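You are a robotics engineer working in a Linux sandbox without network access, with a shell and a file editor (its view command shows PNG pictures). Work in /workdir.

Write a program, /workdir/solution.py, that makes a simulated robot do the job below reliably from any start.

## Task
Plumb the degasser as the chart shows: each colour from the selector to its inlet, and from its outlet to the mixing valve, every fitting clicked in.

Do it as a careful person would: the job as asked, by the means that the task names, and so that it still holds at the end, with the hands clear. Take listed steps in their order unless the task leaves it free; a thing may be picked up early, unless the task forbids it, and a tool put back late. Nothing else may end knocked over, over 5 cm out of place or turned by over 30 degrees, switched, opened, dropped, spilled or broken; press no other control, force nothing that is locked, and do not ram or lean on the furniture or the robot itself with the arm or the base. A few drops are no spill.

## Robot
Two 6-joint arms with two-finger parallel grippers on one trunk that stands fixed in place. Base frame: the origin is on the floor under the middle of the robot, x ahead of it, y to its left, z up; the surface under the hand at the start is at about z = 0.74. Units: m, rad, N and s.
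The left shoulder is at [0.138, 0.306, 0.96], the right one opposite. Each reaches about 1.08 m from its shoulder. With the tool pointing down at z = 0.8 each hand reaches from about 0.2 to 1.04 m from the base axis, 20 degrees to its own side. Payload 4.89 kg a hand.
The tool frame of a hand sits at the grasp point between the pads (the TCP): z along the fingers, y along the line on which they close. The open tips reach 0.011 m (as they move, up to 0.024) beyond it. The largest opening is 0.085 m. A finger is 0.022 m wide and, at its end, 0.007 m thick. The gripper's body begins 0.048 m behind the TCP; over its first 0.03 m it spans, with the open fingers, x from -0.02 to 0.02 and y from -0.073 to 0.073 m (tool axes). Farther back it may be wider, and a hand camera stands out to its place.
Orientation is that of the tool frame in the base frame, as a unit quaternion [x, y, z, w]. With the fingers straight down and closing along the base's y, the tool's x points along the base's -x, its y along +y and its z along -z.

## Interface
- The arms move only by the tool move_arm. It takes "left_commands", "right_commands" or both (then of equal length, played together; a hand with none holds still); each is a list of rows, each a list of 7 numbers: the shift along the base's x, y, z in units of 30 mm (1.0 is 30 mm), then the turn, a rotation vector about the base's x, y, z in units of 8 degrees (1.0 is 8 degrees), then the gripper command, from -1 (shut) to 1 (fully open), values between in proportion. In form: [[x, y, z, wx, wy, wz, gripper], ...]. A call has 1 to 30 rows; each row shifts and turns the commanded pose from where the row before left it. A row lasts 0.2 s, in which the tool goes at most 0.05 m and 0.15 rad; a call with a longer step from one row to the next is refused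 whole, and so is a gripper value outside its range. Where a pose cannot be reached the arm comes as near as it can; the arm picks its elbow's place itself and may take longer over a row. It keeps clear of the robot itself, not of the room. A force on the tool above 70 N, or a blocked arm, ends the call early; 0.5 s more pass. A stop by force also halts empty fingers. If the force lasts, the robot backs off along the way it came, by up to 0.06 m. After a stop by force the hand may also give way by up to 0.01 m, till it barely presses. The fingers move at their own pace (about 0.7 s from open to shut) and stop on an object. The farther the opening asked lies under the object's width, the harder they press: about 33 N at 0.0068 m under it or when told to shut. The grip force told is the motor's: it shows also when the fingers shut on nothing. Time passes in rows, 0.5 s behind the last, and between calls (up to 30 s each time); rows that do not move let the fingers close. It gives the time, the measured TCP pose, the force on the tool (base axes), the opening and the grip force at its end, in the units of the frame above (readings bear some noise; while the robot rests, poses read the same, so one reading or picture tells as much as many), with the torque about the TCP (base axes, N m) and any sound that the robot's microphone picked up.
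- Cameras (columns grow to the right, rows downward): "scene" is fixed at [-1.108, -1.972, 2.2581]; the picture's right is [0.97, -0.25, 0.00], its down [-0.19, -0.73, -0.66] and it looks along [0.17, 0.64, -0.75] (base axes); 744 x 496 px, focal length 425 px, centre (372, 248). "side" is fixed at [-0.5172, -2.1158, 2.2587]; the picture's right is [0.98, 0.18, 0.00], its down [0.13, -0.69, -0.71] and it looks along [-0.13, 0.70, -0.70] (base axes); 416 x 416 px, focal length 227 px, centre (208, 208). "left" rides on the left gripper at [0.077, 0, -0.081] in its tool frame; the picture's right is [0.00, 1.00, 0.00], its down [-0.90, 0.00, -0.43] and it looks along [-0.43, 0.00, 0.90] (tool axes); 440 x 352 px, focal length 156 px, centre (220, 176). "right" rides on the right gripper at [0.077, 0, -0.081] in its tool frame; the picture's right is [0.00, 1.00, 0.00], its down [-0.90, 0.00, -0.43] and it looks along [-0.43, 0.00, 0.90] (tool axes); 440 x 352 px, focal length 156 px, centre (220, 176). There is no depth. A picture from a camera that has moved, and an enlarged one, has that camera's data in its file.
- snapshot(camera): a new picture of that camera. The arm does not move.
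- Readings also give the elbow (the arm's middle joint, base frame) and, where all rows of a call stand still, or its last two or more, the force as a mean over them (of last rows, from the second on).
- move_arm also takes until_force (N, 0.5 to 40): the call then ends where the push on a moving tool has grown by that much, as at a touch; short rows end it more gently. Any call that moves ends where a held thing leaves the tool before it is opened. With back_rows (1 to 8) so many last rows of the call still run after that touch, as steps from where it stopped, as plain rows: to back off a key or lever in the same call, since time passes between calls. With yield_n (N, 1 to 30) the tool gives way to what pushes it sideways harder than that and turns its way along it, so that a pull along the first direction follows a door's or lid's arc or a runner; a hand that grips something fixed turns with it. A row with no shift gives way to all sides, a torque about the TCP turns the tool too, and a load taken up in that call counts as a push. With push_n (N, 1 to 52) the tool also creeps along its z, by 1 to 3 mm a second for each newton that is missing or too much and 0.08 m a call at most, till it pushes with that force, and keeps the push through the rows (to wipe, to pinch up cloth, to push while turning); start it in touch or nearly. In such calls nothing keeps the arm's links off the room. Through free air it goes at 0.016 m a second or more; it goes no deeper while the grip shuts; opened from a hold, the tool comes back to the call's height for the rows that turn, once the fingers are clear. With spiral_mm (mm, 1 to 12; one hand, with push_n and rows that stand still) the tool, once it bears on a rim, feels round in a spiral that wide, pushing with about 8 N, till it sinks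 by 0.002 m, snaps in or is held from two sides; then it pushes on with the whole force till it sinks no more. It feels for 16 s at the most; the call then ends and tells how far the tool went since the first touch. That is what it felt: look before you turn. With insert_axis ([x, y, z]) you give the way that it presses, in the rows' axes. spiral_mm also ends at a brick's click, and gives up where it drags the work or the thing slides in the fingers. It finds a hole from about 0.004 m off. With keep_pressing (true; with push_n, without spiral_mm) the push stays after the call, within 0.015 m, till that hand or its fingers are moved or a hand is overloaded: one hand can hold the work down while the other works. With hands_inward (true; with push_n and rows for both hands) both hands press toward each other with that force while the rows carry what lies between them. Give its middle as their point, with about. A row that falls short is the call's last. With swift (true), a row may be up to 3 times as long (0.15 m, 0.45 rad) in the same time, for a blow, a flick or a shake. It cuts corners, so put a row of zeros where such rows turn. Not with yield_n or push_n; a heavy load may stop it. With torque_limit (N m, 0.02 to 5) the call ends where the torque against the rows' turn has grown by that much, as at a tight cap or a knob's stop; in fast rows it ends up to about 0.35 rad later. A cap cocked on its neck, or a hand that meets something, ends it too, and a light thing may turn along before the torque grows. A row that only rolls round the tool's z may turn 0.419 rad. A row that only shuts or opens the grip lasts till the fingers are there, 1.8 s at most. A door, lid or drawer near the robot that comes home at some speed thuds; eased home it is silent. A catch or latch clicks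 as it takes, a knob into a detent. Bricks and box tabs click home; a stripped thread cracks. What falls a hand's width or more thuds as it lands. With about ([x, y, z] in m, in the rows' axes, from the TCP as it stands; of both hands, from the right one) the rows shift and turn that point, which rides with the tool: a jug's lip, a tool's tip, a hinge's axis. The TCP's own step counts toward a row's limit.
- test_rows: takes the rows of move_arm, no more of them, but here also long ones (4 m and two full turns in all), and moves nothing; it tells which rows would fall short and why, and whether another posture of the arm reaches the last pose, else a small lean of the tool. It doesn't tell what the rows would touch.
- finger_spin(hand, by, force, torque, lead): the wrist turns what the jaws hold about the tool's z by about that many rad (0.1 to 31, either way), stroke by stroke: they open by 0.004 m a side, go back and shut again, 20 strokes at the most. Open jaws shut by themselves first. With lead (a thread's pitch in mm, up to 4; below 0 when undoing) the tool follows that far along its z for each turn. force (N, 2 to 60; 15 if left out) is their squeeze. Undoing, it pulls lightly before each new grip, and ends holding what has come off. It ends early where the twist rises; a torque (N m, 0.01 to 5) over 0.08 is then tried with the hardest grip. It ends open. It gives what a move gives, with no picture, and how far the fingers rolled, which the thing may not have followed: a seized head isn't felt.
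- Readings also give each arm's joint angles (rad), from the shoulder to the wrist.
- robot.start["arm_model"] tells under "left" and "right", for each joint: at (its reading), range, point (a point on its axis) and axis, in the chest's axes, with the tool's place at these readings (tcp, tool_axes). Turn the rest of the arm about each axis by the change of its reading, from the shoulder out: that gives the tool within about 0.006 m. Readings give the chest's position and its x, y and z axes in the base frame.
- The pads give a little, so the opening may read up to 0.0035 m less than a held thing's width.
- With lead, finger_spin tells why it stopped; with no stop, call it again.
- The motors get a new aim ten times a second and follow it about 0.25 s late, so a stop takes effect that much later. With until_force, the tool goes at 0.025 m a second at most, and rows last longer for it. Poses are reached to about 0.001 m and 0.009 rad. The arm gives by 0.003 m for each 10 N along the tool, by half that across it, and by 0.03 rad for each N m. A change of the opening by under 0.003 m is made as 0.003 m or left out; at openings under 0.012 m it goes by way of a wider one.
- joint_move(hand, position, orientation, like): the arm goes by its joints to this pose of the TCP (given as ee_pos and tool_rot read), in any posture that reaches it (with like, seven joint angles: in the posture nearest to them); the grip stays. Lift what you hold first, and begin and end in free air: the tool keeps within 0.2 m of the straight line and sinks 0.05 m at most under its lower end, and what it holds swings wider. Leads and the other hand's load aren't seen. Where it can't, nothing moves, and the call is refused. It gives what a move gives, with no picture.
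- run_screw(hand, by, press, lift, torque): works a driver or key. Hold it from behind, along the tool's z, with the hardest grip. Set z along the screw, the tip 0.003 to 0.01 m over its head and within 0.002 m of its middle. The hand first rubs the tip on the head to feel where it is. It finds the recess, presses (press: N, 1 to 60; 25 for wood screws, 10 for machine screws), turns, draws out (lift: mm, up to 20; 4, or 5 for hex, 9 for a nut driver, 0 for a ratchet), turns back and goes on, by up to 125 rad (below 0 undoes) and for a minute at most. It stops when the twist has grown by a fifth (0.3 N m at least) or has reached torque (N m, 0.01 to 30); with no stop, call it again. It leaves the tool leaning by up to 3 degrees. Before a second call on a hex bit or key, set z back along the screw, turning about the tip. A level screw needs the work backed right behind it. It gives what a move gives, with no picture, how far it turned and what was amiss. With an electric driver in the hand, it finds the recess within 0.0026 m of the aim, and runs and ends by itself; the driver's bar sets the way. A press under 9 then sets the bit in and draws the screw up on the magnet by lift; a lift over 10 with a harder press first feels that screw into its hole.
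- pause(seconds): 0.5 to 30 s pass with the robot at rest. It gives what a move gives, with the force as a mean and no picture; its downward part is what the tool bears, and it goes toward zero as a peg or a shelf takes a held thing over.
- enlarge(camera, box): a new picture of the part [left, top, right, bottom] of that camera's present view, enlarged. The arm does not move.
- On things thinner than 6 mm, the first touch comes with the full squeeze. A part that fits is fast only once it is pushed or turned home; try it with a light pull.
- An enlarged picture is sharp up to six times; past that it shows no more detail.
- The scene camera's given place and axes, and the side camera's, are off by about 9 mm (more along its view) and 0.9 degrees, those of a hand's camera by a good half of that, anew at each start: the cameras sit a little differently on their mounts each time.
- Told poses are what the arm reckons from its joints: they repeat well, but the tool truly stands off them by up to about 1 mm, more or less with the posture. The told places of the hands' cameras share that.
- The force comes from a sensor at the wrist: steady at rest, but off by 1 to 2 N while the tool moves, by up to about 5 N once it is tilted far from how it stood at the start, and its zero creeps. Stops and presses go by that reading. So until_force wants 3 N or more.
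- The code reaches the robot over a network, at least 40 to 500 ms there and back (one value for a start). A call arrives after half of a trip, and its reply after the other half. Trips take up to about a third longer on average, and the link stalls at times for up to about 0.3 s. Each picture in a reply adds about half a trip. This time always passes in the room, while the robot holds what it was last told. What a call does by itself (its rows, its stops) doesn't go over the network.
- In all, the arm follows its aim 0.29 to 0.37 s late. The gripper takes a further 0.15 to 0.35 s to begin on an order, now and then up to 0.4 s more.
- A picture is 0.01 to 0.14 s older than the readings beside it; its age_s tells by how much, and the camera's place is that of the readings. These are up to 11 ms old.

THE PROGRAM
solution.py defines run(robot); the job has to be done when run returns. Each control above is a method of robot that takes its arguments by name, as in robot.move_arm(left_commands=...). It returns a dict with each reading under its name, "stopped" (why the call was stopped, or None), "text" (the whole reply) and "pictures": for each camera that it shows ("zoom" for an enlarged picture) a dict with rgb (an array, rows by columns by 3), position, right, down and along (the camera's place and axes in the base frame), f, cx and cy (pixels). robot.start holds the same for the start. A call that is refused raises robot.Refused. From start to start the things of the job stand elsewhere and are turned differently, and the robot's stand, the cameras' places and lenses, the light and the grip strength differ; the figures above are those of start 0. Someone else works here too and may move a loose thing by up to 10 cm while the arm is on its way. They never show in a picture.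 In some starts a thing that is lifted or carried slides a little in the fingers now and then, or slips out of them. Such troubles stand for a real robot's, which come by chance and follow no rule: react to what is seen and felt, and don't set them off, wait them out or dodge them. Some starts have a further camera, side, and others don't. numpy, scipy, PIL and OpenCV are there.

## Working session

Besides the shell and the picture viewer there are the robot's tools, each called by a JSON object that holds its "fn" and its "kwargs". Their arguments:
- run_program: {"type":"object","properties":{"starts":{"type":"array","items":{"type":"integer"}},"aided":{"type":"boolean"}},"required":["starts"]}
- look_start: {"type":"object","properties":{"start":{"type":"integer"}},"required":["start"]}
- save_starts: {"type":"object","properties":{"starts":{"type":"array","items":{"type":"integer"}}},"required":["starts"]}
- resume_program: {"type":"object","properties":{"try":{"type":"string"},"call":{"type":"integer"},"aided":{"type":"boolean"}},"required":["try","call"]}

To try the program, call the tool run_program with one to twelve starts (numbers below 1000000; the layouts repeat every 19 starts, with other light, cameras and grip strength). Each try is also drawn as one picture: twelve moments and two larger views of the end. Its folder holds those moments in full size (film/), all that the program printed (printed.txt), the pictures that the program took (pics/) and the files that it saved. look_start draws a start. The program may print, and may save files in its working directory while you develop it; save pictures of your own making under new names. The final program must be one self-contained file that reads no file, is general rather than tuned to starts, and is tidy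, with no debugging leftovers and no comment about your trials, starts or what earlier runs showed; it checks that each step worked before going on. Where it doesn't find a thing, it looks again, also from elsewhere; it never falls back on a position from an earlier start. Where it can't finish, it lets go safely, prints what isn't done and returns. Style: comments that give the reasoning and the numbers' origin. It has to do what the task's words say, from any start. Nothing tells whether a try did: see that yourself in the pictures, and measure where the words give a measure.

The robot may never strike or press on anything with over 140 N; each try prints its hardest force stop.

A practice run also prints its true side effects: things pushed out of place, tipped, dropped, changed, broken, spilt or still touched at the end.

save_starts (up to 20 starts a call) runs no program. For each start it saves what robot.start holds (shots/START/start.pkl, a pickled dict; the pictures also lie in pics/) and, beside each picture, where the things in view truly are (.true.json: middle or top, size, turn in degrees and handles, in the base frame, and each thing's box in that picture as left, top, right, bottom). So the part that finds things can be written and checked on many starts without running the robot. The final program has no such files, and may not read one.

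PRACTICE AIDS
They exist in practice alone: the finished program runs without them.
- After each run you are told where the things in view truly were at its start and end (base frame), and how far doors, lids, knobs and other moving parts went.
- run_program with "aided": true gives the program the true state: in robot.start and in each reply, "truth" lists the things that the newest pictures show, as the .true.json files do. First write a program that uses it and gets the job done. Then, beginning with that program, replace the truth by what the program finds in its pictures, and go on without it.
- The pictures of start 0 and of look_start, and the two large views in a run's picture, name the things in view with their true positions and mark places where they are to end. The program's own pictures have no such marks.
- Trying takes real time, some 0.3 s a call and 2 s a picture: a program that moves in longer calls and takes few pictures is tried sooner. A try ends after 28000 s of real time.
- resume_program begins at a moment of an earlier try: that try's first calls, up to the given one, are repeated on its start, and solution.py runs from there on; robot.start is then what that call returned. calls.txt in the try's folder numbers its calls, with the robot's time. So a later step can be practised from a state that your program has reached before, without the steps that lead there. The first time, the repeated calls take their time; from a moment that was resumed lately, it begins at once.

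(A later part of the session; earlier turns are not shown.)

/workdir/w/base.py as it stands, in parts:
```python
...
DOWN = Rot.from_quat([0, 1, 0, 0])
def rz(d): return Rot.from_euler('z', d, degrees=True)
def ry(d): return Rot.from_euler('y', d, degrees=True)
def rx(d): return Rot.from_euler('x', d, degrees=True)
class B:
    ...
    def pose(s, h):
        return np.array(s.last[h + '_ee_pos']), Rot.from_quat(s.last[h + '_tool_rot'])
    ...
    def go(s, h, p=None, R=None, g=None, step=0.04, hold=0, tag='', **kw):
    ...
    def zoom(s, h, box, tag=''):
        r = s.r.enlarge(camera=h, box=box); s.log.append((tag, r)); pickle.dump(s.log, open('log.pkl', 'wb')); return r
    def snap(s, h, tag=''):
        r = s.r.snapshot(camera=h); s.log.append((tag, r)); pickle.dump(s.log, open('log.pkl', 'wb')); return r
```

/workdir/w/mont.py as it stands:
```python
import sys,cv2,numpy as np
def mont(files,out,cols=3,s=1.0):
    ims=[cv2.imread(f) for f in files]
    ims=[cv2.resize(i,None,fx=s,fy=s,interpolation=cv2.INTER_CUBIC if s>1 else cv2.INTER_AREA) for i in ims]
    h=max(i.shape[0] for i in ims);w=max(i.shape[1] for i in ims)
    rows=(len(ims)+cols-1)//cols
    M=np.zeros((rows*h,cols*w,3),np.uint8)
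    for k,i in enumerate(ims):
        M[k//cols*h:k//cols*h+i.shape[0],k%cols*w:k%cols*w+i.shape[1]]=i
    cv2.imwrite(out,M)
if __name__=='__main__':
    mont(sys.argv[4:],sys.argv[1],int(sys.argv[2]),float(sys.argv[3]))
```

{"fn": "run_program", "kwargs": {"starts": [0], "aided": true}}

```text
start 0: the program ran to its end; ended at 9 s after 10 calls; force stops 0; side effects: none; picture: runs/003_start0/film.png
truly, at the start (base frame, m): red tube middle [0.396, 0.298, 0.743]; red fitting middle [0.506, 0.358, 0.747], turned 106.0 degrees; red fitting middle [0.521, 0.307, 0.747], turned 106.0 degrees; yellow tube middle [0.356, 0.162, 0.744]; yellow fitting middle [0.457, 0.236, 0.747], turned 109.0 degrees; yellow fitting middle [0.48, 0.187, 0.747], turned 115.0 degrees; blue tube middle [0.367, 0.476, 0.743]; blue fitting middle [0.492, 0.482, 0.747], turned 80.0 degrees; blue fitting middle [0.483, 0.429, 0.747], turned 80.0 degrees; red tube middle [0.364, -0.163, 0.743]; red fitting middle [0.458, -0.08, 0.747], turned 119.0 degrees; red fitting middle [0.484, -0.128, 0.747], turned 119.0 degrees; yellow tube middle [0.382, 0.141, 0.743]; yellow fitting middle [0.508, 0.137, 0.747], turned 74.0 degrees; yellow fitting middle [0.493, 0.086, 0.747], turned 79.0 degrees; blue tube middle [0.392, 0.031, 0.743]
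truly, at the end (base frame, m): red tube middle [0.396, 0.298, 0.743]; red fitting middle [0.506, 0.358, 0.747], turned 106.0 degrees; red fitting middle [0.521, 0.307, 0.747], turned 106.0 degrees; yellow tube middle [0.356, 0.162, 0.744]; yellow fitting middle [0.457, 0.236, 0.747], turned 109.0 degrees; yellow fitting middle [0.48, 0.187, 0.747], turned 115.0 degrees; blue tube middle [0.367, 0.476, 0.743]; blue fitting middle [0.492, 0.482, 0.747], turned 80.0 degrees; blue fitting middle [0.483, 0.429, 0.747], turned 80.0 degrees; yellow tube middle [0.382, 0.141, 0.743]; yellow fitting middle [0.508, 0.137, 0.747], turned 74.0 degrees; yellow fitting middle [0.493, 0.086, 0.747], turned 79.0 degrees; blue tube middle [0.392, 0.031, 0.743]; blue fitting middle [0.516, 0.043, 0.747], turned 83.0 degrees; blue fitting middle [0.51, -0.01, 0.747], turned 83.0 degrees; plumbing chart middle [0.892, 0.182, 0.873], turned -95.0 degrees
be', 'centre': [0.367, 0.476, 0.743], 'corners': [[0.282, 0.471, 0.742], [0.463, 0.432, 0.747], [0.473, 0.486, 0.747], [0.291, 0.513, 0.742]], 'top_z': 0.747}, {'name': 'blue fitting', 'centre': [0.492, 0.482, 0.747], 'size': [0.014, 0.014, 0.042], 'yaw': 80.0, 'tilt': 90, 'foot_top_z': [0.74, 0.754]}, {'name': 'blue fitting', 'centre': [0.483, 0.429, 0.747], 'size': [0.014, 0.014, 0.042], 'yaw': 80.0, 'tilt': 90, 'foot_top_z': [0.74, 0.754]}, {'name': 'red tube', 'centre': [0.364, -0.163, 0.743], 'corners': [[0.283, -0.183, 0.742], [0.301, -0.222, 0.742], [0.467, -0.137, 0.747], [0.441, -0.09, 0.747]], 'top_z': 0.747}, {'name': 'red fitting', 'centre': [0.458, -0.08, 0.747], 'size': [0.014, 0.014, 0.042], 'yaw': 119.0, 'tilt': 90, 'foot_top_z': [0.74, 0.754]}, {'name': 'red fitting', 'centre': [0.484, -0.128, 0.747], 'size': [0.014, 0.014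, 0.042], 'yaw': 119.0, 'tilt': 90, 'foot_top_z': [0.74, 0.754]}, {'name': 'yellow tube', 'centre': [0.382, 0.141, 0.743], 'corners': [[0.294, 0.147, 0.742], [0.473, 0.089, 0.747], [0.489, 0.143, 0.747], [0.308, 0.181, 0.742]], 'top_z': 0.747}, {'name': 'yellow fitting', 'centre': [0.508, 0.137, 0.747], 'size': [0.014, 0.014, 0.042], 'yaw': 74.0, 'tilt': 90, 'foot_top_z': [0.74, 0.754]}, {'name': 'yellow fitting', 'centre': [0.493, 0.086, 0.747], 'size': [0.014, 0.014, 0.042], 'yaw': 79.0, 'tilt': 90, 'foot_top_z': [0.74, 0.754]}, {'name': 'blue tube', 'centre': [0.392, 0.031, 0.743], 'corners': [[0.307, 0.021, 0.742], [0.49, -0.008, 0.747], [0.497, 0.046, 0.747], [0.314, 0.063, 0.742]], 'top_z': 0.747}]}
taken
dict_keys(['stopped', 'text', 'taken', 'truth', 'pictures'])
2.00 times; it has an f, cx and cy of its own
{'position': array([0.4726, 0.1698, 0.9405]), 'right': array([-1.4e-03,  1.0e+00,  6.0e-04]), 'down': array([0.9037, 0.001 , 0.4283]), 'along': array([ 0.4283,  0.001 , -0.9037]), 'f': 312.8, 'cx': 220.0, 'cy': 232.0, 'age_s': 0.022, 'rgb': (352, 440, 3)}
b t 4.1 right [0.5399, 0.1696, 0.8104] want [0.54 0.17 0.81] F [-0.5, -1.5, 2.1] w 0.0852 None [] []
{'position': array([0.4299, 0.1687, 0.8324]), 'right': array([-0.0047,  1.    ,  0.0022]), 'down': array([4.951e-01, 4.000e-04, 8.688e-01]), 'along': array([ 0.8688,  0.0052, -0.4951]), 'f': 860.2, 'cx': 220.0, 'cy': 418.0, 'age_s': 0.018, 'rgb': (352, 440, 3)}
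c t 6.2 right [0.5594, 0.1696, 1.0001] want [0.56 0.17 1.  ] F [-1.7, -1.8, 2.1] w 0.0852 None [] []
d t 8.6 right [0.5097, 0.1374, 0.8] want [0.51  0.137 0.8  ] F [-0.3, -0.1, 0.4] w 0.0852 None [] []
```

```bash
cd /workdir; ls -R runs/003_start0 | head -60; cat runs/003_start0/calls.txt; cut -c1-900 runs/003_start0/printed.txt | head -40; python3 w/mont.py w/m1.png 3 1.3 runs/003_start0/pics/00[1-9]*.png runs/003_start0/pics/01*.png
```

```text
runs/003_start0:
calls.txt
film
film.png
log.pkl
pics
printed.txt
solution.py

runs/003_start0/film:
00_0s.png
01_0s.png
02_0s.png
03_6s.png
04_6s.png
05_6s.png
06_6s.png
07_6s.png
08_6s.png
09_9s.png
10_9s.png
11_9s.png

runs/003_start0/pics:
000_left.json
000_left.png
000_right.json
000_right.png
000_scene.json
000_scene.png
000_side.json
000_side.png
002_right.json
002_right.png
003_zoom.json
003_zoom.png
005_zoom.json
005_zoom.png
006_zoom.json
006_zoom.png
009_zoom.json
009_zoom.png
011_zoom.json
011_zoom.png
1 1.9 s move_arm
2 2.1 s snapshot
3 2.2 s enlarge
4 4.1 s move_arm
5 4.2 s enlarge
6 4.4 s enlarge
7 6.2 s move_arm
8 6.3 s enlarge
9 8.6 s move_arm
10 8.7 s enlarge
a t 1.9 right [0.5499, 0.1705, 0.8595] want [0.55 0.17 0.86] F [0.1, 0.0, 0.3] w 0.0852 None [] []
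clock: 1.9
left_ee_pos: [0.4121, 0.4983, 1.0501]
left_tool_rot: [0.0, 1.0, 0.0, 0.0]
left_ft_force: [-0.3, -0.1, 0.2]
left_ft_torque: [0.01, -0.03, -0.02]
left_grip_width: 0.0852
left_grip_force: 0.0
left_joint angles: [-0.599, -0.365, 0.0, 2.101, 1.738, 1.571, -0.599]
left_elbow: [-0.0611, 0.3291, 1.357]
right_ee_pos: [0.5499, 0.1705, 0.8595]
right_tool_rot: [0.0, 1.0, -0.001, -0.001]
right_ft_force: [0.1, 0.0, 0.3]
right_ft_torque: [0.0, -0.01, 0.01]
right_grip_width: 0.0852
right_grip_force: 0.1
right_joint angles: [0.703, 0.778, 0.0, 1.215, 1.991, 1.571, 0.702]
right_elbow: [0.2828, -0.2221, 1.2631]
right joints allow a turn about the tool's z of: [2.269, -3.665]
chest position: [-0.0, 0.0002, 0.9601]
chest axes: [[1.0, 0.0001, 0.0], [-0.0001, 1.0, -0.0001], [0.0, 0.0001, 1.0]]
{'stopped': None, 'clock': 1.9, 'left_ee_pos': [0.4121, 0.4983, 1.0501], 'left_tool_rot': [0.0, 1.0, 0.0, 0.0], 'left_ft_force': [-0.3, -0.1, 0.2], 'left_ft_torque': [0.01, -0.03, -0.02], 'left_grip_width': 0.0852, 'left_grip_force': 0.0, 'left_joint angles': [-0.599, -0.365, 0.0, 2.101, 1.738, 1.571, -0.599], 'left_elbow': [-0.0611, 0.3291, 1.357], 'right_ee_pos': [0.5499, 0.1705, 0.8595], 'right_tool_rot': [0.0, 1.0, -0.001, -0.001], 'right_ft_force': [0.1, 0.0, 0.3], 'right_ft_torque': [0.0, -0.01, 0.01], 'right_grip_width': 0.0852, 'right_grip_force': 0.1, 'right_joint angles': [0.703, 0.778, 0.0, 1.215, 1.991, 1.571, 0.702], 'right_elbow': [0.2828, -0.2221, 1.2631], "right joints allow a turn about the tool's z of": [2.269, -3.665], 'chest position': [-0.0, 0.0002, 0.9601], 'chest axes': [[1.0, 0.0001, 0.0], [-0.0001, 1.0, -0.0001], [0.0, 0.0001, 1.0]], 'truth': [{'name': 'red tube'
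taken
dict_keys(['stopped', 'text', 'taken', 'truth', 'pictures'])
2.00 times; it has an f, cx and cy of its own
{'position': array([0.4726, 0.1698, 0.9405]), 'right': array([-1.4e-03,  1.0e+00,  6.0e-04]), 'down': array([0.9037, 0.001 , 0.4283]), 'along': array([ 0.4283,  0.001 , -0.9037]), 'f': 312.8, 'cx': 220.0, 'cy': 232.0, 'age_s': 0.022, 'rgb': (352, 440, 3)}
b t 4.1 right [0.5399, 0.1696, 0.8104] want [0.54 0.17 0.81] F [-0.5, -1.5, 2.1] w 0.0852 None [] []
{'position': array([0.4299, 0.1687, 0.8324]), 'right': array([-0.0047,  1.    ,  0.0022]), 'down': array([4.951e-01, 4.000e-04, 8.688e-01]), 'along': array([ 0.8688,  0.0052, -0.4951]), 'f': 860.2, 'cx': 220.0, 'cy': 418.0, 'age_s': 0.018, 'rgb': (352, 440, 3)}
c t 6.2 right [0.5594, 0.1696, 1.0001] want [0.56 0.17 1.  ] F [-1.7, -1.8, 2.1] w 0.0852 None [] []
d t 8.6 right [0.5097, 0.1374, 0.8] want [0.51  0.137 0.8  ] F [-0.3, -0.1, 0.4] w 0.0852 None [] []
```

View /workdir/w/m1.png

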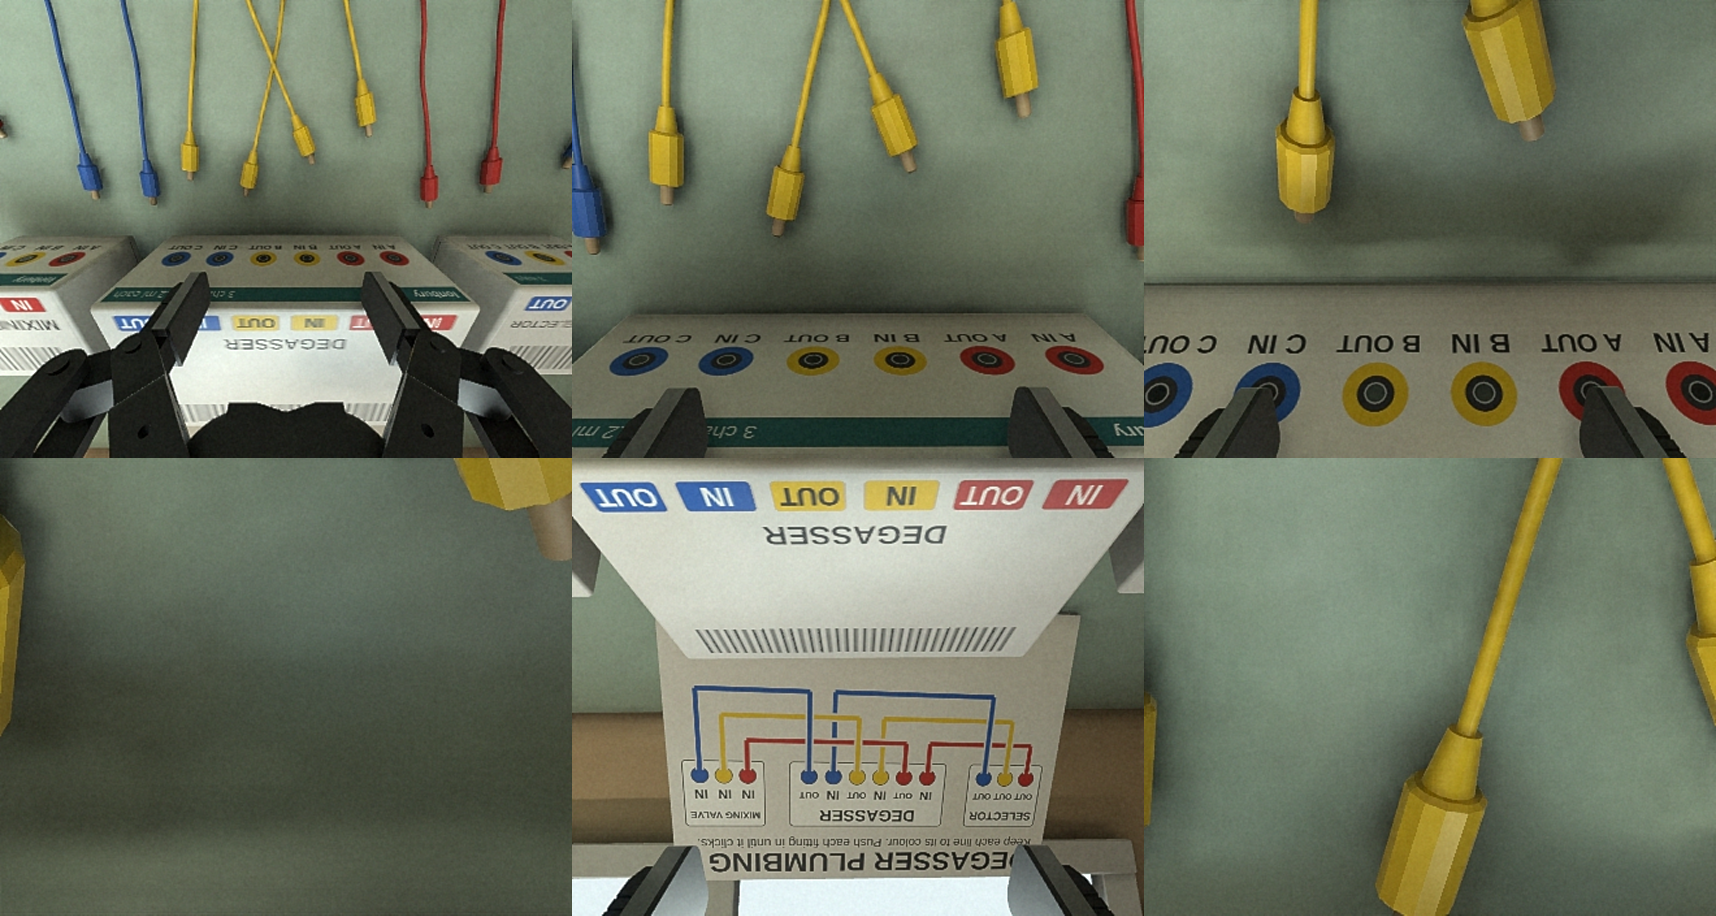

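```bash
cd /workdir; cat > w/geo.py <<'E'
import numpy as np, cv2, pickle
def ray(p,u,v):
    d=np.array(p['along'])+np.array(p['right'])*(u-p['cx'])/p['f']+np.array(p['down'])*(v-p['cy'])/p['f']
    return d/np.linalg.norm(d)
def proj(p,X):
    d=np.array(X)-p['position']; z=d@p['along']
    return np.stack([p['cx']+p['f']*(d@p['right'])/z,p['cy']+p['f']*(d@p['down'])/z],-1)
def tri(obs):
    A=np.zeros((3,3));b=np.zeros(3)
    for p,u,v in obs:
        d=ray(p,u,v);M=np.eye(3)-np.outer(d,d);A+=M;b+=M@p['position']
    return np.linalg.solve(A,b)
def onplane(p,u,v,ax,val):
    d=ray(p,u,v);return p['position']+d*(val-p['position'][ax])/d[ax]
def pics(run):
    L=pickle.load(open(f'/workdir/runs/{run}/log.pkl','rb'))
    return [(t,list(r['pictures'].values())[0]) for t,r in L if r.get('pictures')]
E
python3 - <<'E'
import sys; sys.path.insert(0,'w')
from geo import *
P=[p for t,p in pics('003_start0')]
a,b=P[1],P[2]
s=1.3
A=[((814-572)/s,359/s),((901-572)/s,359/s)]; Bq=[((1376-1144)/s,393/s),((1484-1144)/s,393/s)]
for (u,v),(u2,v2) in zip(A,Bq): print(tri([(a,u,v),(b,u2,v2)]))
X=tri([(a,*A[0]),(b,*Bq[0])])
c=P[0]
for u,v in [(176,259),(219,259),(263,259),(306,259),(351,259),(395,259),(68,259),(22,259),(502,259),(263,236),(263,306),(263,289),(93,306),(472,306)]:
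    print(u,v,onplane(c,u/s,v/s,0,X[0]).round(4))
import cv2
cv2.imwrite('w/a.png',np.hstack([cv2.resize(p['rgb'][...,::-1],None,fx=2,fy=2,interpolation=cv2.INTER_CUBIC) for p in (P[2],P[5])]))
E
```

```text
[0.57262121 0.15030443 0.78876993]
[0.57258129 0.18888594 0.78882126]
176 259 [0.5726 0.074  0.7911]
219 259 [0.5726 0.1115 0.791 ]
263 259 [0.5726 0.15   0.7909]
306 259 [0.5726 0.1876 0.7908]
351 259 [0.5726 0.227  0.7907]
395 259 [0.5726 0.2656 0.7906]
68 259 [ 0.5726 -0.0201  0.7913]
22 259 [ 0.5726 -0.0601  0.7914]
502 259 [0.5726 0.3596 0.7904]
263 236 [0.5726 0.1455 0.7472]
263 306 [0.5726 0.1554 0.8442]
263 289 [0.5726 0.1539 0.8286]
93 306 [0.5726 0.0472 0.8444]
472 306 [0.5726 0.2889 0.844 ]
```

View /workdir/w/a.png

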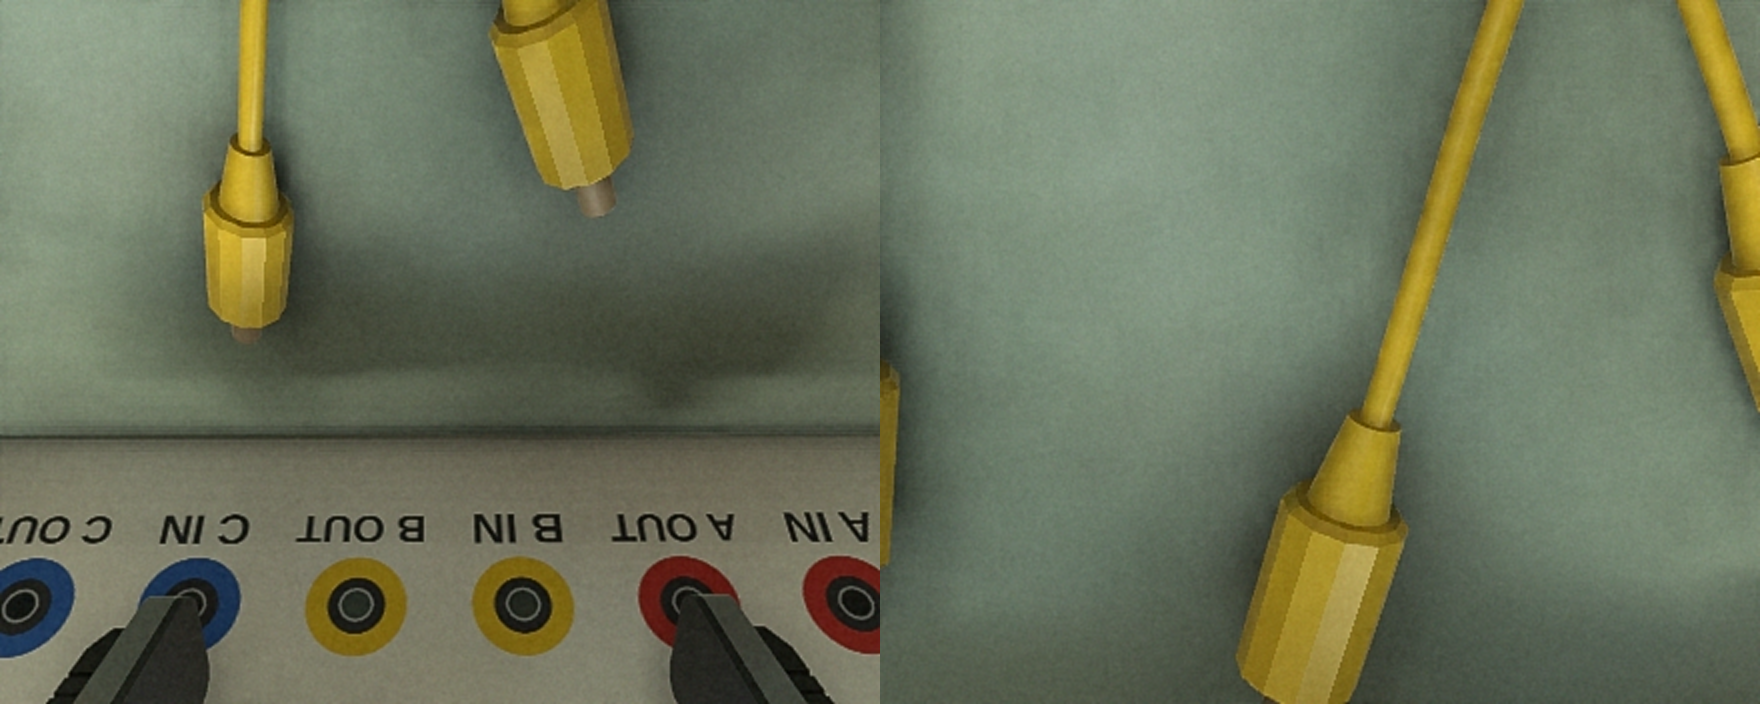

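```bash
cd /workdir; cat w/base.py > solution.py; cat >> solution.py <<'E'
def run(robot):
    b = B(robot)
    CAM = np.array([0.077, 0, -0.081])
    T = np.array([0.575, 0.17, 0.787])
    for h in ('right', 'left'):
        home = b.pose(h)
        for yaw, pitch, roll, el, az, d in [(0, 25, 0, 45, 0, .22), (35, 25, 0, 45, 30, .22), (-35, 25, 0, 45, -30, .22), (0, 50, 0, 35, 0, .22), (0, 10, 0, 55, 0, .2),
                                      (0, 25, 20, 45, 0, .22), (0, 25, -20, 45, 0, .22), (0, 25, 0, 45, 30, .22), (0, 25, 0, 45, -30, .22), (0, 30, 0, 45, 0, .35), (0, 35, 0, 35, 0, .16)]:
            R = rz(yaw) * rx(roll) * ry(-pitch) * DOWN
            c = T + d * (rz(az) * ry(el)).apply([-1, 0, 0])
            p = c - R.apply(CAM)
            b.go(h, p, R, tag=h, hold=1)
            b.snap(h, h)
            b.zoom(h, [110, 50, 330, 226], h)
        b.go(h, [0.45, -0.3 if h == 'right' else 0.4, 1.0], DOWN)
E
```

```text
(no output)
```

{"fn": "run_program", "kwargs": {"starts": [0]}}

```text
start 0: the program ran to its end; ended at 61 s after 68 calls; force stops 0; side effects: none; picture: runs/004_start0/film.png
truly, at the start (base frame, m): red tube middle [0.396, 0.298, 0.743]; red fitting middle [0.506, 0.358, 0.747], turned 106.0 degrees; red fitting middle [0.521, 0.307, 0.747], turned 106.0 degrees; yellow tube middle [0.356, 0.162, 0.744]; yellow fitting middle [0.457, 0.236, 0.747], turned 109.0 degrees; yellow fitting middle [0.48, 0.187, 0.747], turned 115.0 degrees; blue tube middle [0.367, 0.476, 0.743]; blue fitting middle [0.492, 0.482, 0.747], turned 80.0 degrees; blue fitting middle [0.483, 0.429, 0.747], turned 80.0 degrees; red tube middle [0.364, -0.163, 0.743]; red fitting middle [0.458, -0.08, 0.747], turned 119.0 degrees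; red fitting middle [0.484, -0.128, 0.747], turned 119.0 degrees; yellow tube middle [0.382, 0.141, 0.743]; yellow fitting middle [0.508, 0.137, 0.747], turned 74.0 degrees; yellow fitting middle [0.493, 0.086, 0.747], turned 79.0 degrees; blue tube middle [0.392, 0.031, 0.743]
truly, at the end (base frame, m): red tube middle [0.396, 0.298, 0.743]; red fitting middle [0.506, 0.358, 0.747], turned 106.0 degrees; red fitting middle [0.521, 0.307, 0.747], turned 106.0 degrees; yellow fitting middle [0.457, 0.236, 0.747], turned 109.0 degrees; yellow fitting middle [0.48, 0.187, 0.747], turned 115.0 degrees; red tube middle [0.364, -0.163, 0.743]; red fitting middle [0.458, -0.08, 0.747], turned 119.0 degrees; red fitting middle [0.484, -0.128, 0.747], turned 119.0 degrees; yellow tube middle [0.382, 0.141, 0.743]; yellow fitting middle [0.508, 0.137, 0.747], turned 74.0 degrees; yellow fitting middle [0.493, 0.086, 0.747], turned 79.0 degrees; blue tube middle [0.392, 0.031, 0.743]; blue fitting middle [0.516, 0.043, 0.747], turned 83.0 degrees; blue fitting middle [0.51, -0.01, 0.747], turned 83.0 degrees; clamp bar middle [0.66, -0.568, 0.752], turned -90.0 degrees; dark parts board middle [0.688, -0.54, 0.746], turned -90.0 degrees
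 right [0.5259, 0.152, 0.9017] want [0.5255 0.1519 0.9017] F [0.1, -0.4, 0.7] w 0.0852 None [] []
right t 7.6 right [0.5258, 0.1881, 0.9019] want [0.5255 0.1881 0.9017] F [-0.9, -1.0, 0.7] w 0.0852 None [] []
right t 10.2 right [0.5062, 0.1698, 0.9201] want [0.5063 0.17   0.9201] F [-1.2, -2.1, 1.7] w 0.0852 None [] []
right t 12.7 right [0.5507, 0.1698, 0.8847] want [0.5502 0.17   0.8844] F [-0.1, -0.7, 0.0] w 0.0852 None [] []
right t 14.9 right [0.5229, 0.1842, 0.9044] want [0.5235 0.184  0.9042] F [0.5, -1.1, 0.7] w 0.0852 None [] []
right t 17.4 right [0.5241, 0.156, 0.9044] want [0.5235 0.156  0.9042] F [-1.3, -1.0, 0.9] w 0.0852 None [] []
right t 19.4 right [0.5443, 0.0919, 0.9017] want [0.5443 0.0922 0.9017] F [-0.6, -0.4, 0.9] w 0.0852 None [] []
right t 21.5 right [0.5436, 0.2479, 0.9012] want [0.5443 0.2478 0.9017] F [-0.6, -1.2, 0.5] w 0.0852 None [] []
right t 23.9 right [0.435, 0.1697, 1.0027] want [0.4347 0.17   1.0028] F [-0.1, -1.1, 0.7] w 0.0852 None [] []
right t 26.2 right [0.5534, 0.17, 0.8565] want [0.5535 0.17   0.8566] F [-1.1, -1.5, 1.6] w 0.0852 None [] []
 t 30.0 right [0.4488, -0.3002, 0.9992] want [ 0.45 -0.3   1.  ] F [-0.3, 0.2, -0.2] w 0.0852 None [] []
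left t 33.1 left [0.5231, 0.1701, 0.9024] want [0.5235 0.17   0.9017] F [0.2, -0.5, 0.5] w 0.0852 None [] []
left t 35.5 left [0.5259, 0.1522, 0.9016] want [0.5255 0.1519 0.9017] F [0.8, -0.1, 0.0] w 0.0852 None [] []
left t 38.9 left [0.5256, 0.1886, 0.9014] want [0.5255 0.1881 0.9017] F [-0.1, -0.8, 0.8] w 0.0852 None [] []
left t 41.4 left [0.5064, 0.1689, 0.9208] want [0.5063 0.17   0.9201] F [1.0, 0.3, 0.2] w 0.0852 None [] []
left t 44.0 left [0.5504, 0.171, 0.8834] want [0.5502 0.17   0.8844] F [-0.3, 0.0, 0.5] w 0.0852 None [] []
left t 46.2 left [0.5238, 0.1833, 0.9052] want [0.5235 0.184  0.9042] F [1.4, -0.3, -0.3] w 0.0852 None [] []
left t 48.7 left [0.5233, 0.1565, 0.9034] want [0.5235 0.156  0.9042] F [-0.1, 0.4, 0.7] w 0.0852 None [] []
left t 50.8 left [0.5441, 0.0925, 0.9017] want [0.5443 0.0922 0.9017] F [0.5, -0.3, 0.2] w 0.0852 None [] []
left t 53.0 left [0.5438, 0.2475, 0.9012] want [0.5443 0.2478 0.9017] F [0.5, -0.2, 0.7] w 0.0852 None [] []
left t 55.4 left [0.4348, 0.1702, 1.0025] want [0.4347 0.17   1.0028] F [0.9, -0.2, -0.1] w 0.0852 None [] []
left t 57.7 left [0.553, 0.1701, 0.8567] want [0.5535 0.17   0.8566] F [0.7, -0.3, 1.2] w 0.0852 None [] []
 t 60.5 left [0.4498, 0.4001, 1.0] want [0.45 0.4  1.  ] F [0.3, 0.1, -0.3] w 0.0852 None [] []
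```

```bash
cd /workdir; python3 w/mont.py w/m1.png 4 1 $(ls runs/004_start0/pics/*zoom.png | sed -n '1,3p;6p;8p;10,14p;21,22p') $(ls runs/004_start0/pics/*right.png | sed -n '2,3p;11,12p')
```

```text
(no output)
```

View /workdir/w/m1.png

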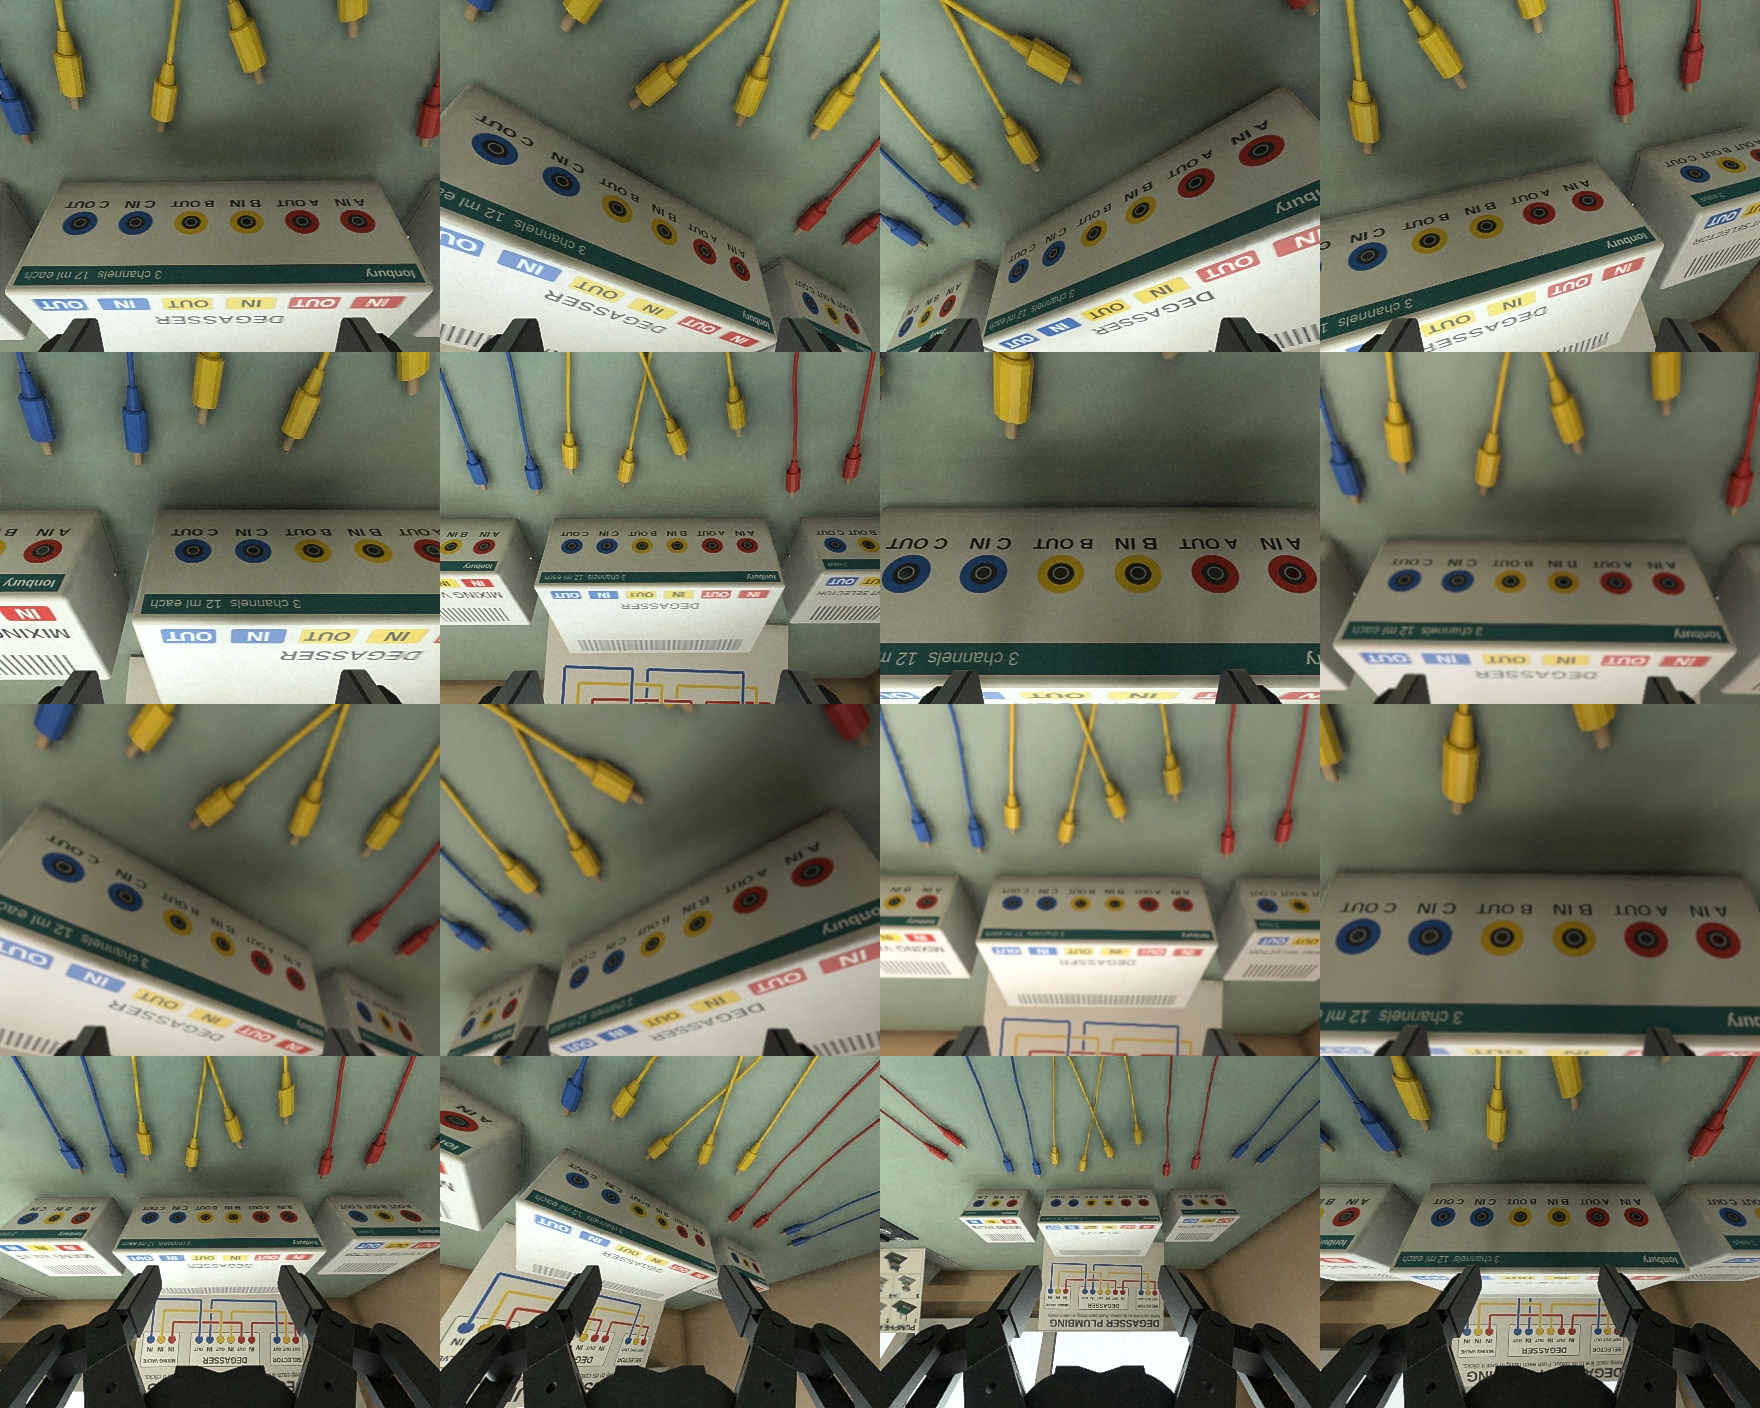

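```bash
cd /workdir; cat > w/cal1.py <<'E'
import sys; sys.path.insert(0,'/workdir/w')
from geo import *
from scipy.spatial.transform import Rotation as Rot
from scipy.optimize import least_squares
from scipy import ndimage as ndi
L=pickle.load(open('/workdir/runs/004_start0/log.pkl','rb'))
views={'left':[], 'right':[]}
for t,r in L:
    if 'clock' in r: last=r
    elif t in views:
        p=list(r['pictures'].values())[0]
        views[t].append((p,np.array(last[t+'_ee_pos']),Rot.from_quat(last[t+'_tool_rot'])))
def camR(p): return np.array([p['right'],p['down'],p['along']]).T
for h in views:
    o=[];rr=[]
    for p,t,R in views[h]:
        o.append(R.inv().apply(p['position']-t)); rr.append((R.inv()*Rot.from_matrix(camR(p))).as_rotvec())
    print(h,np.mean(o,0).round(4),np.std(o,0).round(4),np.mean(rr,0).round(4),np.std(rr,0).round(4))
def fix(p,c):
    R=camR(p); q=dict(p); q['position']=p['position']+R@c[:3]; R2=R@Rot.from_rotvec(c[3:6]).as_matrix()
    q['right'],q['down'],q['along']=R2.T
    if len(c)>6: q['f']=p['f']*(1+c[6])
    return q
def ring(p,X,col):
    res=0.0004;n=50
    g=np.arange(-n,n+1)*res
    Y,Z=np.meshgrid(g,g)
    W=np.stack([np.full_like(Y,X[0]),X[1]+Y,X[2]+Z],-1)
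    uv=proj(p,W).astype(np.float32)-0.5
    if uv.min()<0 or uv[...,0].max()>439 or uv[...,1].max()>351: return None
    im=cv2.remap(p['rgb'],uv[...,0],uv[...,1],cv2.INTER_LINEAR).astype(float)
    s=im.sum(-1)+30
    r,gr,b=im.transpose(2,0,1)
    sc={'r':(r-gr)/s,'y':(np.minimum(r,gr)-b)/s,'b':(b-r)/s}[col]
    lo,hi=np.percentile(sc,[30,92])
    m=sc>(lo+hi)/2
    lab,k=ndi.label(m)
    if not k: return None
    best=max(range(1,k+1),key=lambda i:(lab==i).sum())
    m=ndi.binary_fill_holes(lab==best)
    if m[0].any() or m[-1].any() or m[:,0].any() or m[:,-1].any(): return None
    a=m.sum()*res**2
    if not 3e-4<a<6e-4: return None
    c=np.array([X[0],X[1]+Y[m].mean(),X[2]+Z[m].mean()])
    return proj(p,c),2*np.sqrt(a/np.pi)
for h in views:
    P=np.array([[0.575,y,0.787] for y in [-0.099,-0.06,-0.02,0.074,0.112,0.15,0.189,0.227,0.266,0.36,0.40,0.44]])
    cols='byrbbyyrrbyr'
    c=np.zeros(7)
    for it in range(3):
        obs=[];D=[]
        for p,t,R in views[h]:
            for i in range(12):
                o=ring(fix(p,c),P[i],cols[i])
                if o: obs.append((p,i,o[0])); D.append(o[1])
        def f(x):
            Q=x[7:].reshape(-1,3)
            return np.concatenate([(proj(fix(p,x[:7]),Q[i])-uv)*156/p['f'] for p,i,uv in obs]+[x[6:7]*FW])
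        FW=1e4 if it<2 else float(sys.argv[1])
        s=least_squares(f,np.r_[c,P.ravel()],loss='soft_l1',f_scale=0.3,x_scale=0.001)
        c=s.x[:7];P=s.x[7:].reshape(-1,3)
        print(h,len(obs),'rms',np.sqrt(np.mean(s.fun**2)),'med',np.median(abs(s.fun)),'mm',(c[:3]*1000).round(2),'deg',np.degrees(c[3:6]).round(2),c[6],'D',np.median(D))
    print(P.round(4),np.diff(P[:,1]).round(4))
    np.save(f'/workdir/w/c0_{h}.npy',c)
E
python3 w/cal1.py 0; python3 w/cal1.py 10000
```

```text
left [ 0.0763  0.0005 -0.0815] [0.0002 0.0001 0.0002] [-0.3489 -0.3469  1.5426] [0.0015 0.0007 0.0011]
right [ 0.0774 -0.0004 -0.0812] [0.0002 0.0002 0.0002] [-0.3494 -0.3471  1.5426] [0.0012 0.001  0.001 ]
left 109 rms 0.06275425776177099 med 0.0376722256256351 mm [ 0.54 -5.18 -7.42] deg [ 0.23  0.26 -0.63] 2.2278023858353392e-07 D 0.020634226512264483
left 156 rms 0.06713153607096248 med 0.04102508664551663 mm [ 0.67 -5.15 -7.37] deg [ 0.23  0.23 -0.63] 4.147747581268135e-07 D 0.02160367300988703
left 154 rms 0.06400323140405834 med 0.041189225680388616 mm [ 0.71 -5.07 -7.88] deg [ 0.25  0.22 -0.62] 0.002789957297471093 D 0.021577725346936107
[[ 0.5736 -0.0915  0.788 ]
 [ 0.5736 -0.0555  0.788 ]
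 [ 0.5737 -0.0194  0.7879]
 [ 0.5733  0.0758  0.7882]
 [ 0.5733  0.1138  0.7883]
 [ 0.5732  0.1517  0.7883]
 [ 0.5732  0.1897  0.7883]
 [ 0.5733  0.2277  0.7883]
 [ 0.5733  0.2657  0.7882]
 [ 1.0426  0.6831  0.4756]
 [ 0.5623  0.3727  0.8004]
 [ 2.375   1.6953  0.9222]] [ 0.0361  0.036   0.0953  0.038   0.0379  0.038   0.038   0.038   0.4174
 -0.3104  1.3226]
right 175 rms 0.08303250921355818 med 0.05870616505692038 mm [ 0.49 -0.53  3.55] deg [ 0.49 -0.01  0.16] 4.011919771757876e-07 D 0.022792141940852034
right 170 rms 0.08444142364932287 med 0.05958498730230805 mm [ 0.48 -0.53  3.54] deg [ 0.49 -0.01  0.16] 3.9281443313634284e-07 D 0.02220356619377741
right 171 rms 0.08323722362888428 med 0.05842377722134104 mm [ 0.49 -0.47  3.26] deg [ 0.5  -0.01  0.16] 0.0016055307884593841 D 0.022198978206086364
[[ 0.5718 -0.0916  0.7869]
 [ 0.5718 -0.0557  0.7868]
 [ 0.5719 -0.0199  0.7867]
 [ 0.5719  0.0749  0.7865]
 [ 0.5719  0.1129  0.7864]
 [ 0.5719  0.1509  0.7864]
 [ 0.5718  0.1889  0.7865]
 [ 0.5718  0.2269  0.7865]
 [ 0.5717  0.2648  0.7865]
 [ 0.5717  0.3597  0.7865]
 [ 0.5717  0.3955  0.7866]
 [ 0.5717  0.4315  0.7865]] [0.0359 0.0359 0.0948 0.0379 0.038  0.038  0.038  0.0379 0.095  0.0358
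 0.036 ]
left [ 0.0763  0.0005 -0.0815] [0.0002 0.0001 0.0002] [-0.3489 -0.3469  1.5426] [0.0015 0.0007 0.0011]
right [ 0.0774 -0.0004 -0.0812] [0.0002 0.0002 0.0002] [-0.3494 -0.3471  1.5426] [0.0012 0.001  0.001 ]
left 109 rms 0.06275425776177099 med 0.0376722256256351 mm [ 0.54 -5.18 -7.42] deg [ 0.23  0.26 -0.63] 2.2278023858353392e-07 D 0.020634226512264483
left 156 rms 0.06713153607096248 med 0.04102508664551663 mm [ 0.67 -5.15 -7.37] deg [ 0.23  0.23 -0.63] 4.147747581268135e-07 D 0.02160367300988703
left 154 rms 0.06688508865647438 med 0.04310154484010333 mm [ 0.66 -5.14 -7.36] deg [ 0.23  0.24 -0.63] 3.9507336371853665e-07 D 0.021577725346936107
[[ 5.73500e-01 -9.14000e-02  7.88100e-01]
 [ 5.73500e-01 -5.54000e-02  7.88000e-01]
 [ 5.73700e-01 -1.95000e-02  7.87900e-01]
 [ 5.73300e-01  7.58000e-02  7.88200e-01]
 [ 5.73300e-01  1.13800e-01  7.88200e-01]
 [ 5.73200e-01  1.51700e-01  7.88300e-01]
 [ 5.73200e-01  1.89800e-01  7.88300e-01]
 [ 5.73200e-01  2.27700e-01  7.88300e-01]
 [ 5.73300e-01  2.65700e-01  7.88300e-01]
 [ 3.40650e+00  2.36180e+00 -1.35130e+00]
 [ 5.62100e-01  3.72700e-01  8.00600e-01]
 [ 3.08803e+01  2.52074e+01  9.14140e+00]] [ 0.036   0.0359  0.0954  0.038   0.0379  0.038   0.038   0.038   2.0961
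 -1.989  24.8346]
right 175 rms 0.08303250921355818 med 0.05870616505692038 mm [ 0.49 -0.53  3.55] deg [ 0.49 -0.01  0.16] 4.011919771757876e-07 D 0.022792141940852034
right 170 rms 0.08444142364932287 med 0.05958498730230805 mm [ 0.48 -0.53  3.54] deg [ 0.49 -0.01  0.16] 3.9281443313634284e-07 D 0.02220356619377741
right 171 rms 0.0842809823416047 med 0.058984514077354014 mm [ 0.48 -0.53  3.54] deg [ 0.49 -0.01  0.16] 3.6474306836040943e-07 D 0.022198978206086364
[[ 0.5717 -0.0916  0.787 ]
 [ 0.5718 -0.0557  0.7869]
 [ 0.5718 -0.0199  0.7867]
 [ 0.5719  0.0749  0.7865]
 [ 0.5719  0.1129  0.7864]
 [ 0.5718  0.1509  0.7864]
 [ 0.5718  0.1889  0.7864]
 [ 0.5718  0.2269  0.7864]
 [ 0.5717  0.2648  0.7865]
 [ 0.5717  0.3598  0.7866]
 [ 0.5716  0.3955  0.7867]
 [ 0.5715  0.4314  0.7866]] [0.0359 0.0358 0.0948 0.0379 0.038  0.038  0.038  0.0379 0.095  0.0358
 0.0359]
```

```bash
cd /workdir; cat >> w/geo.py <<'E'
from scipy.spatial.transform import Rotation as Rot
def camR(p): return np.array([p['right'],p['down'],p['along']]).T
def fix(p,c):
    R=camR(p); q=dict(p); q['position']=p['position']+R@c[:3]; R2=R@Rot.from_rotvec(c[3:6]).as_matrix()
    q['right'],q['down'],q['along']=R2.T
    return q
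def ortho(p,o,e1,e2,n1,n2,res):
    a,b=np.meshgrid(np.arange(n1)*res,np.arange(n2)*res)
    W=np.array(o)+a[...,None]*np.array(e1)+b[...,None]*np.array(e2)
    uv=proj(p,W).astype(np.float32)-0.5
    return cv2.remap(p['rgb'],uv[...,0],uv[...,1],cv2.INTER_CUBIC)
E
python3 - <<'E'
import sys; sys.path.insert(0,'w')
from geo import *
c=np.load('w/c0_right.npy')
P=[fix(p,c) for t,p in pics('003_start0')]
out=[]
for p in (P[1],P[5]):
    a=np.radians(74-90); e1=np.array([np.cos(a),np.sin(a),0]); e2=np.array([np.sin(a),-np.cos(a),0])
    im=ortho(p,np.array([0.508,0.137,0.747])-0.04*e1-0.015*e2,e1,e2,1400,600,0.00005).copy()
    for k in range(0,1400,100): cv2.line(im,(k,0),(k,600),(255,255,255) if k!=800 else (255,0,0),1)
    for k in range(0,600,100): cv2.line(im,(0,k),(1400,k),(255,255,255) if k!=300 else (255,0,0),1)
    out.append(im); print(p['position'])
cv2.imwrite('w/a.png',np.vstack(out)[...,::-1])
E
```

```text
[0.47363791 0.1702867  0.93707824]
[0.43355342 0.13766521 0.8771798 ]
```

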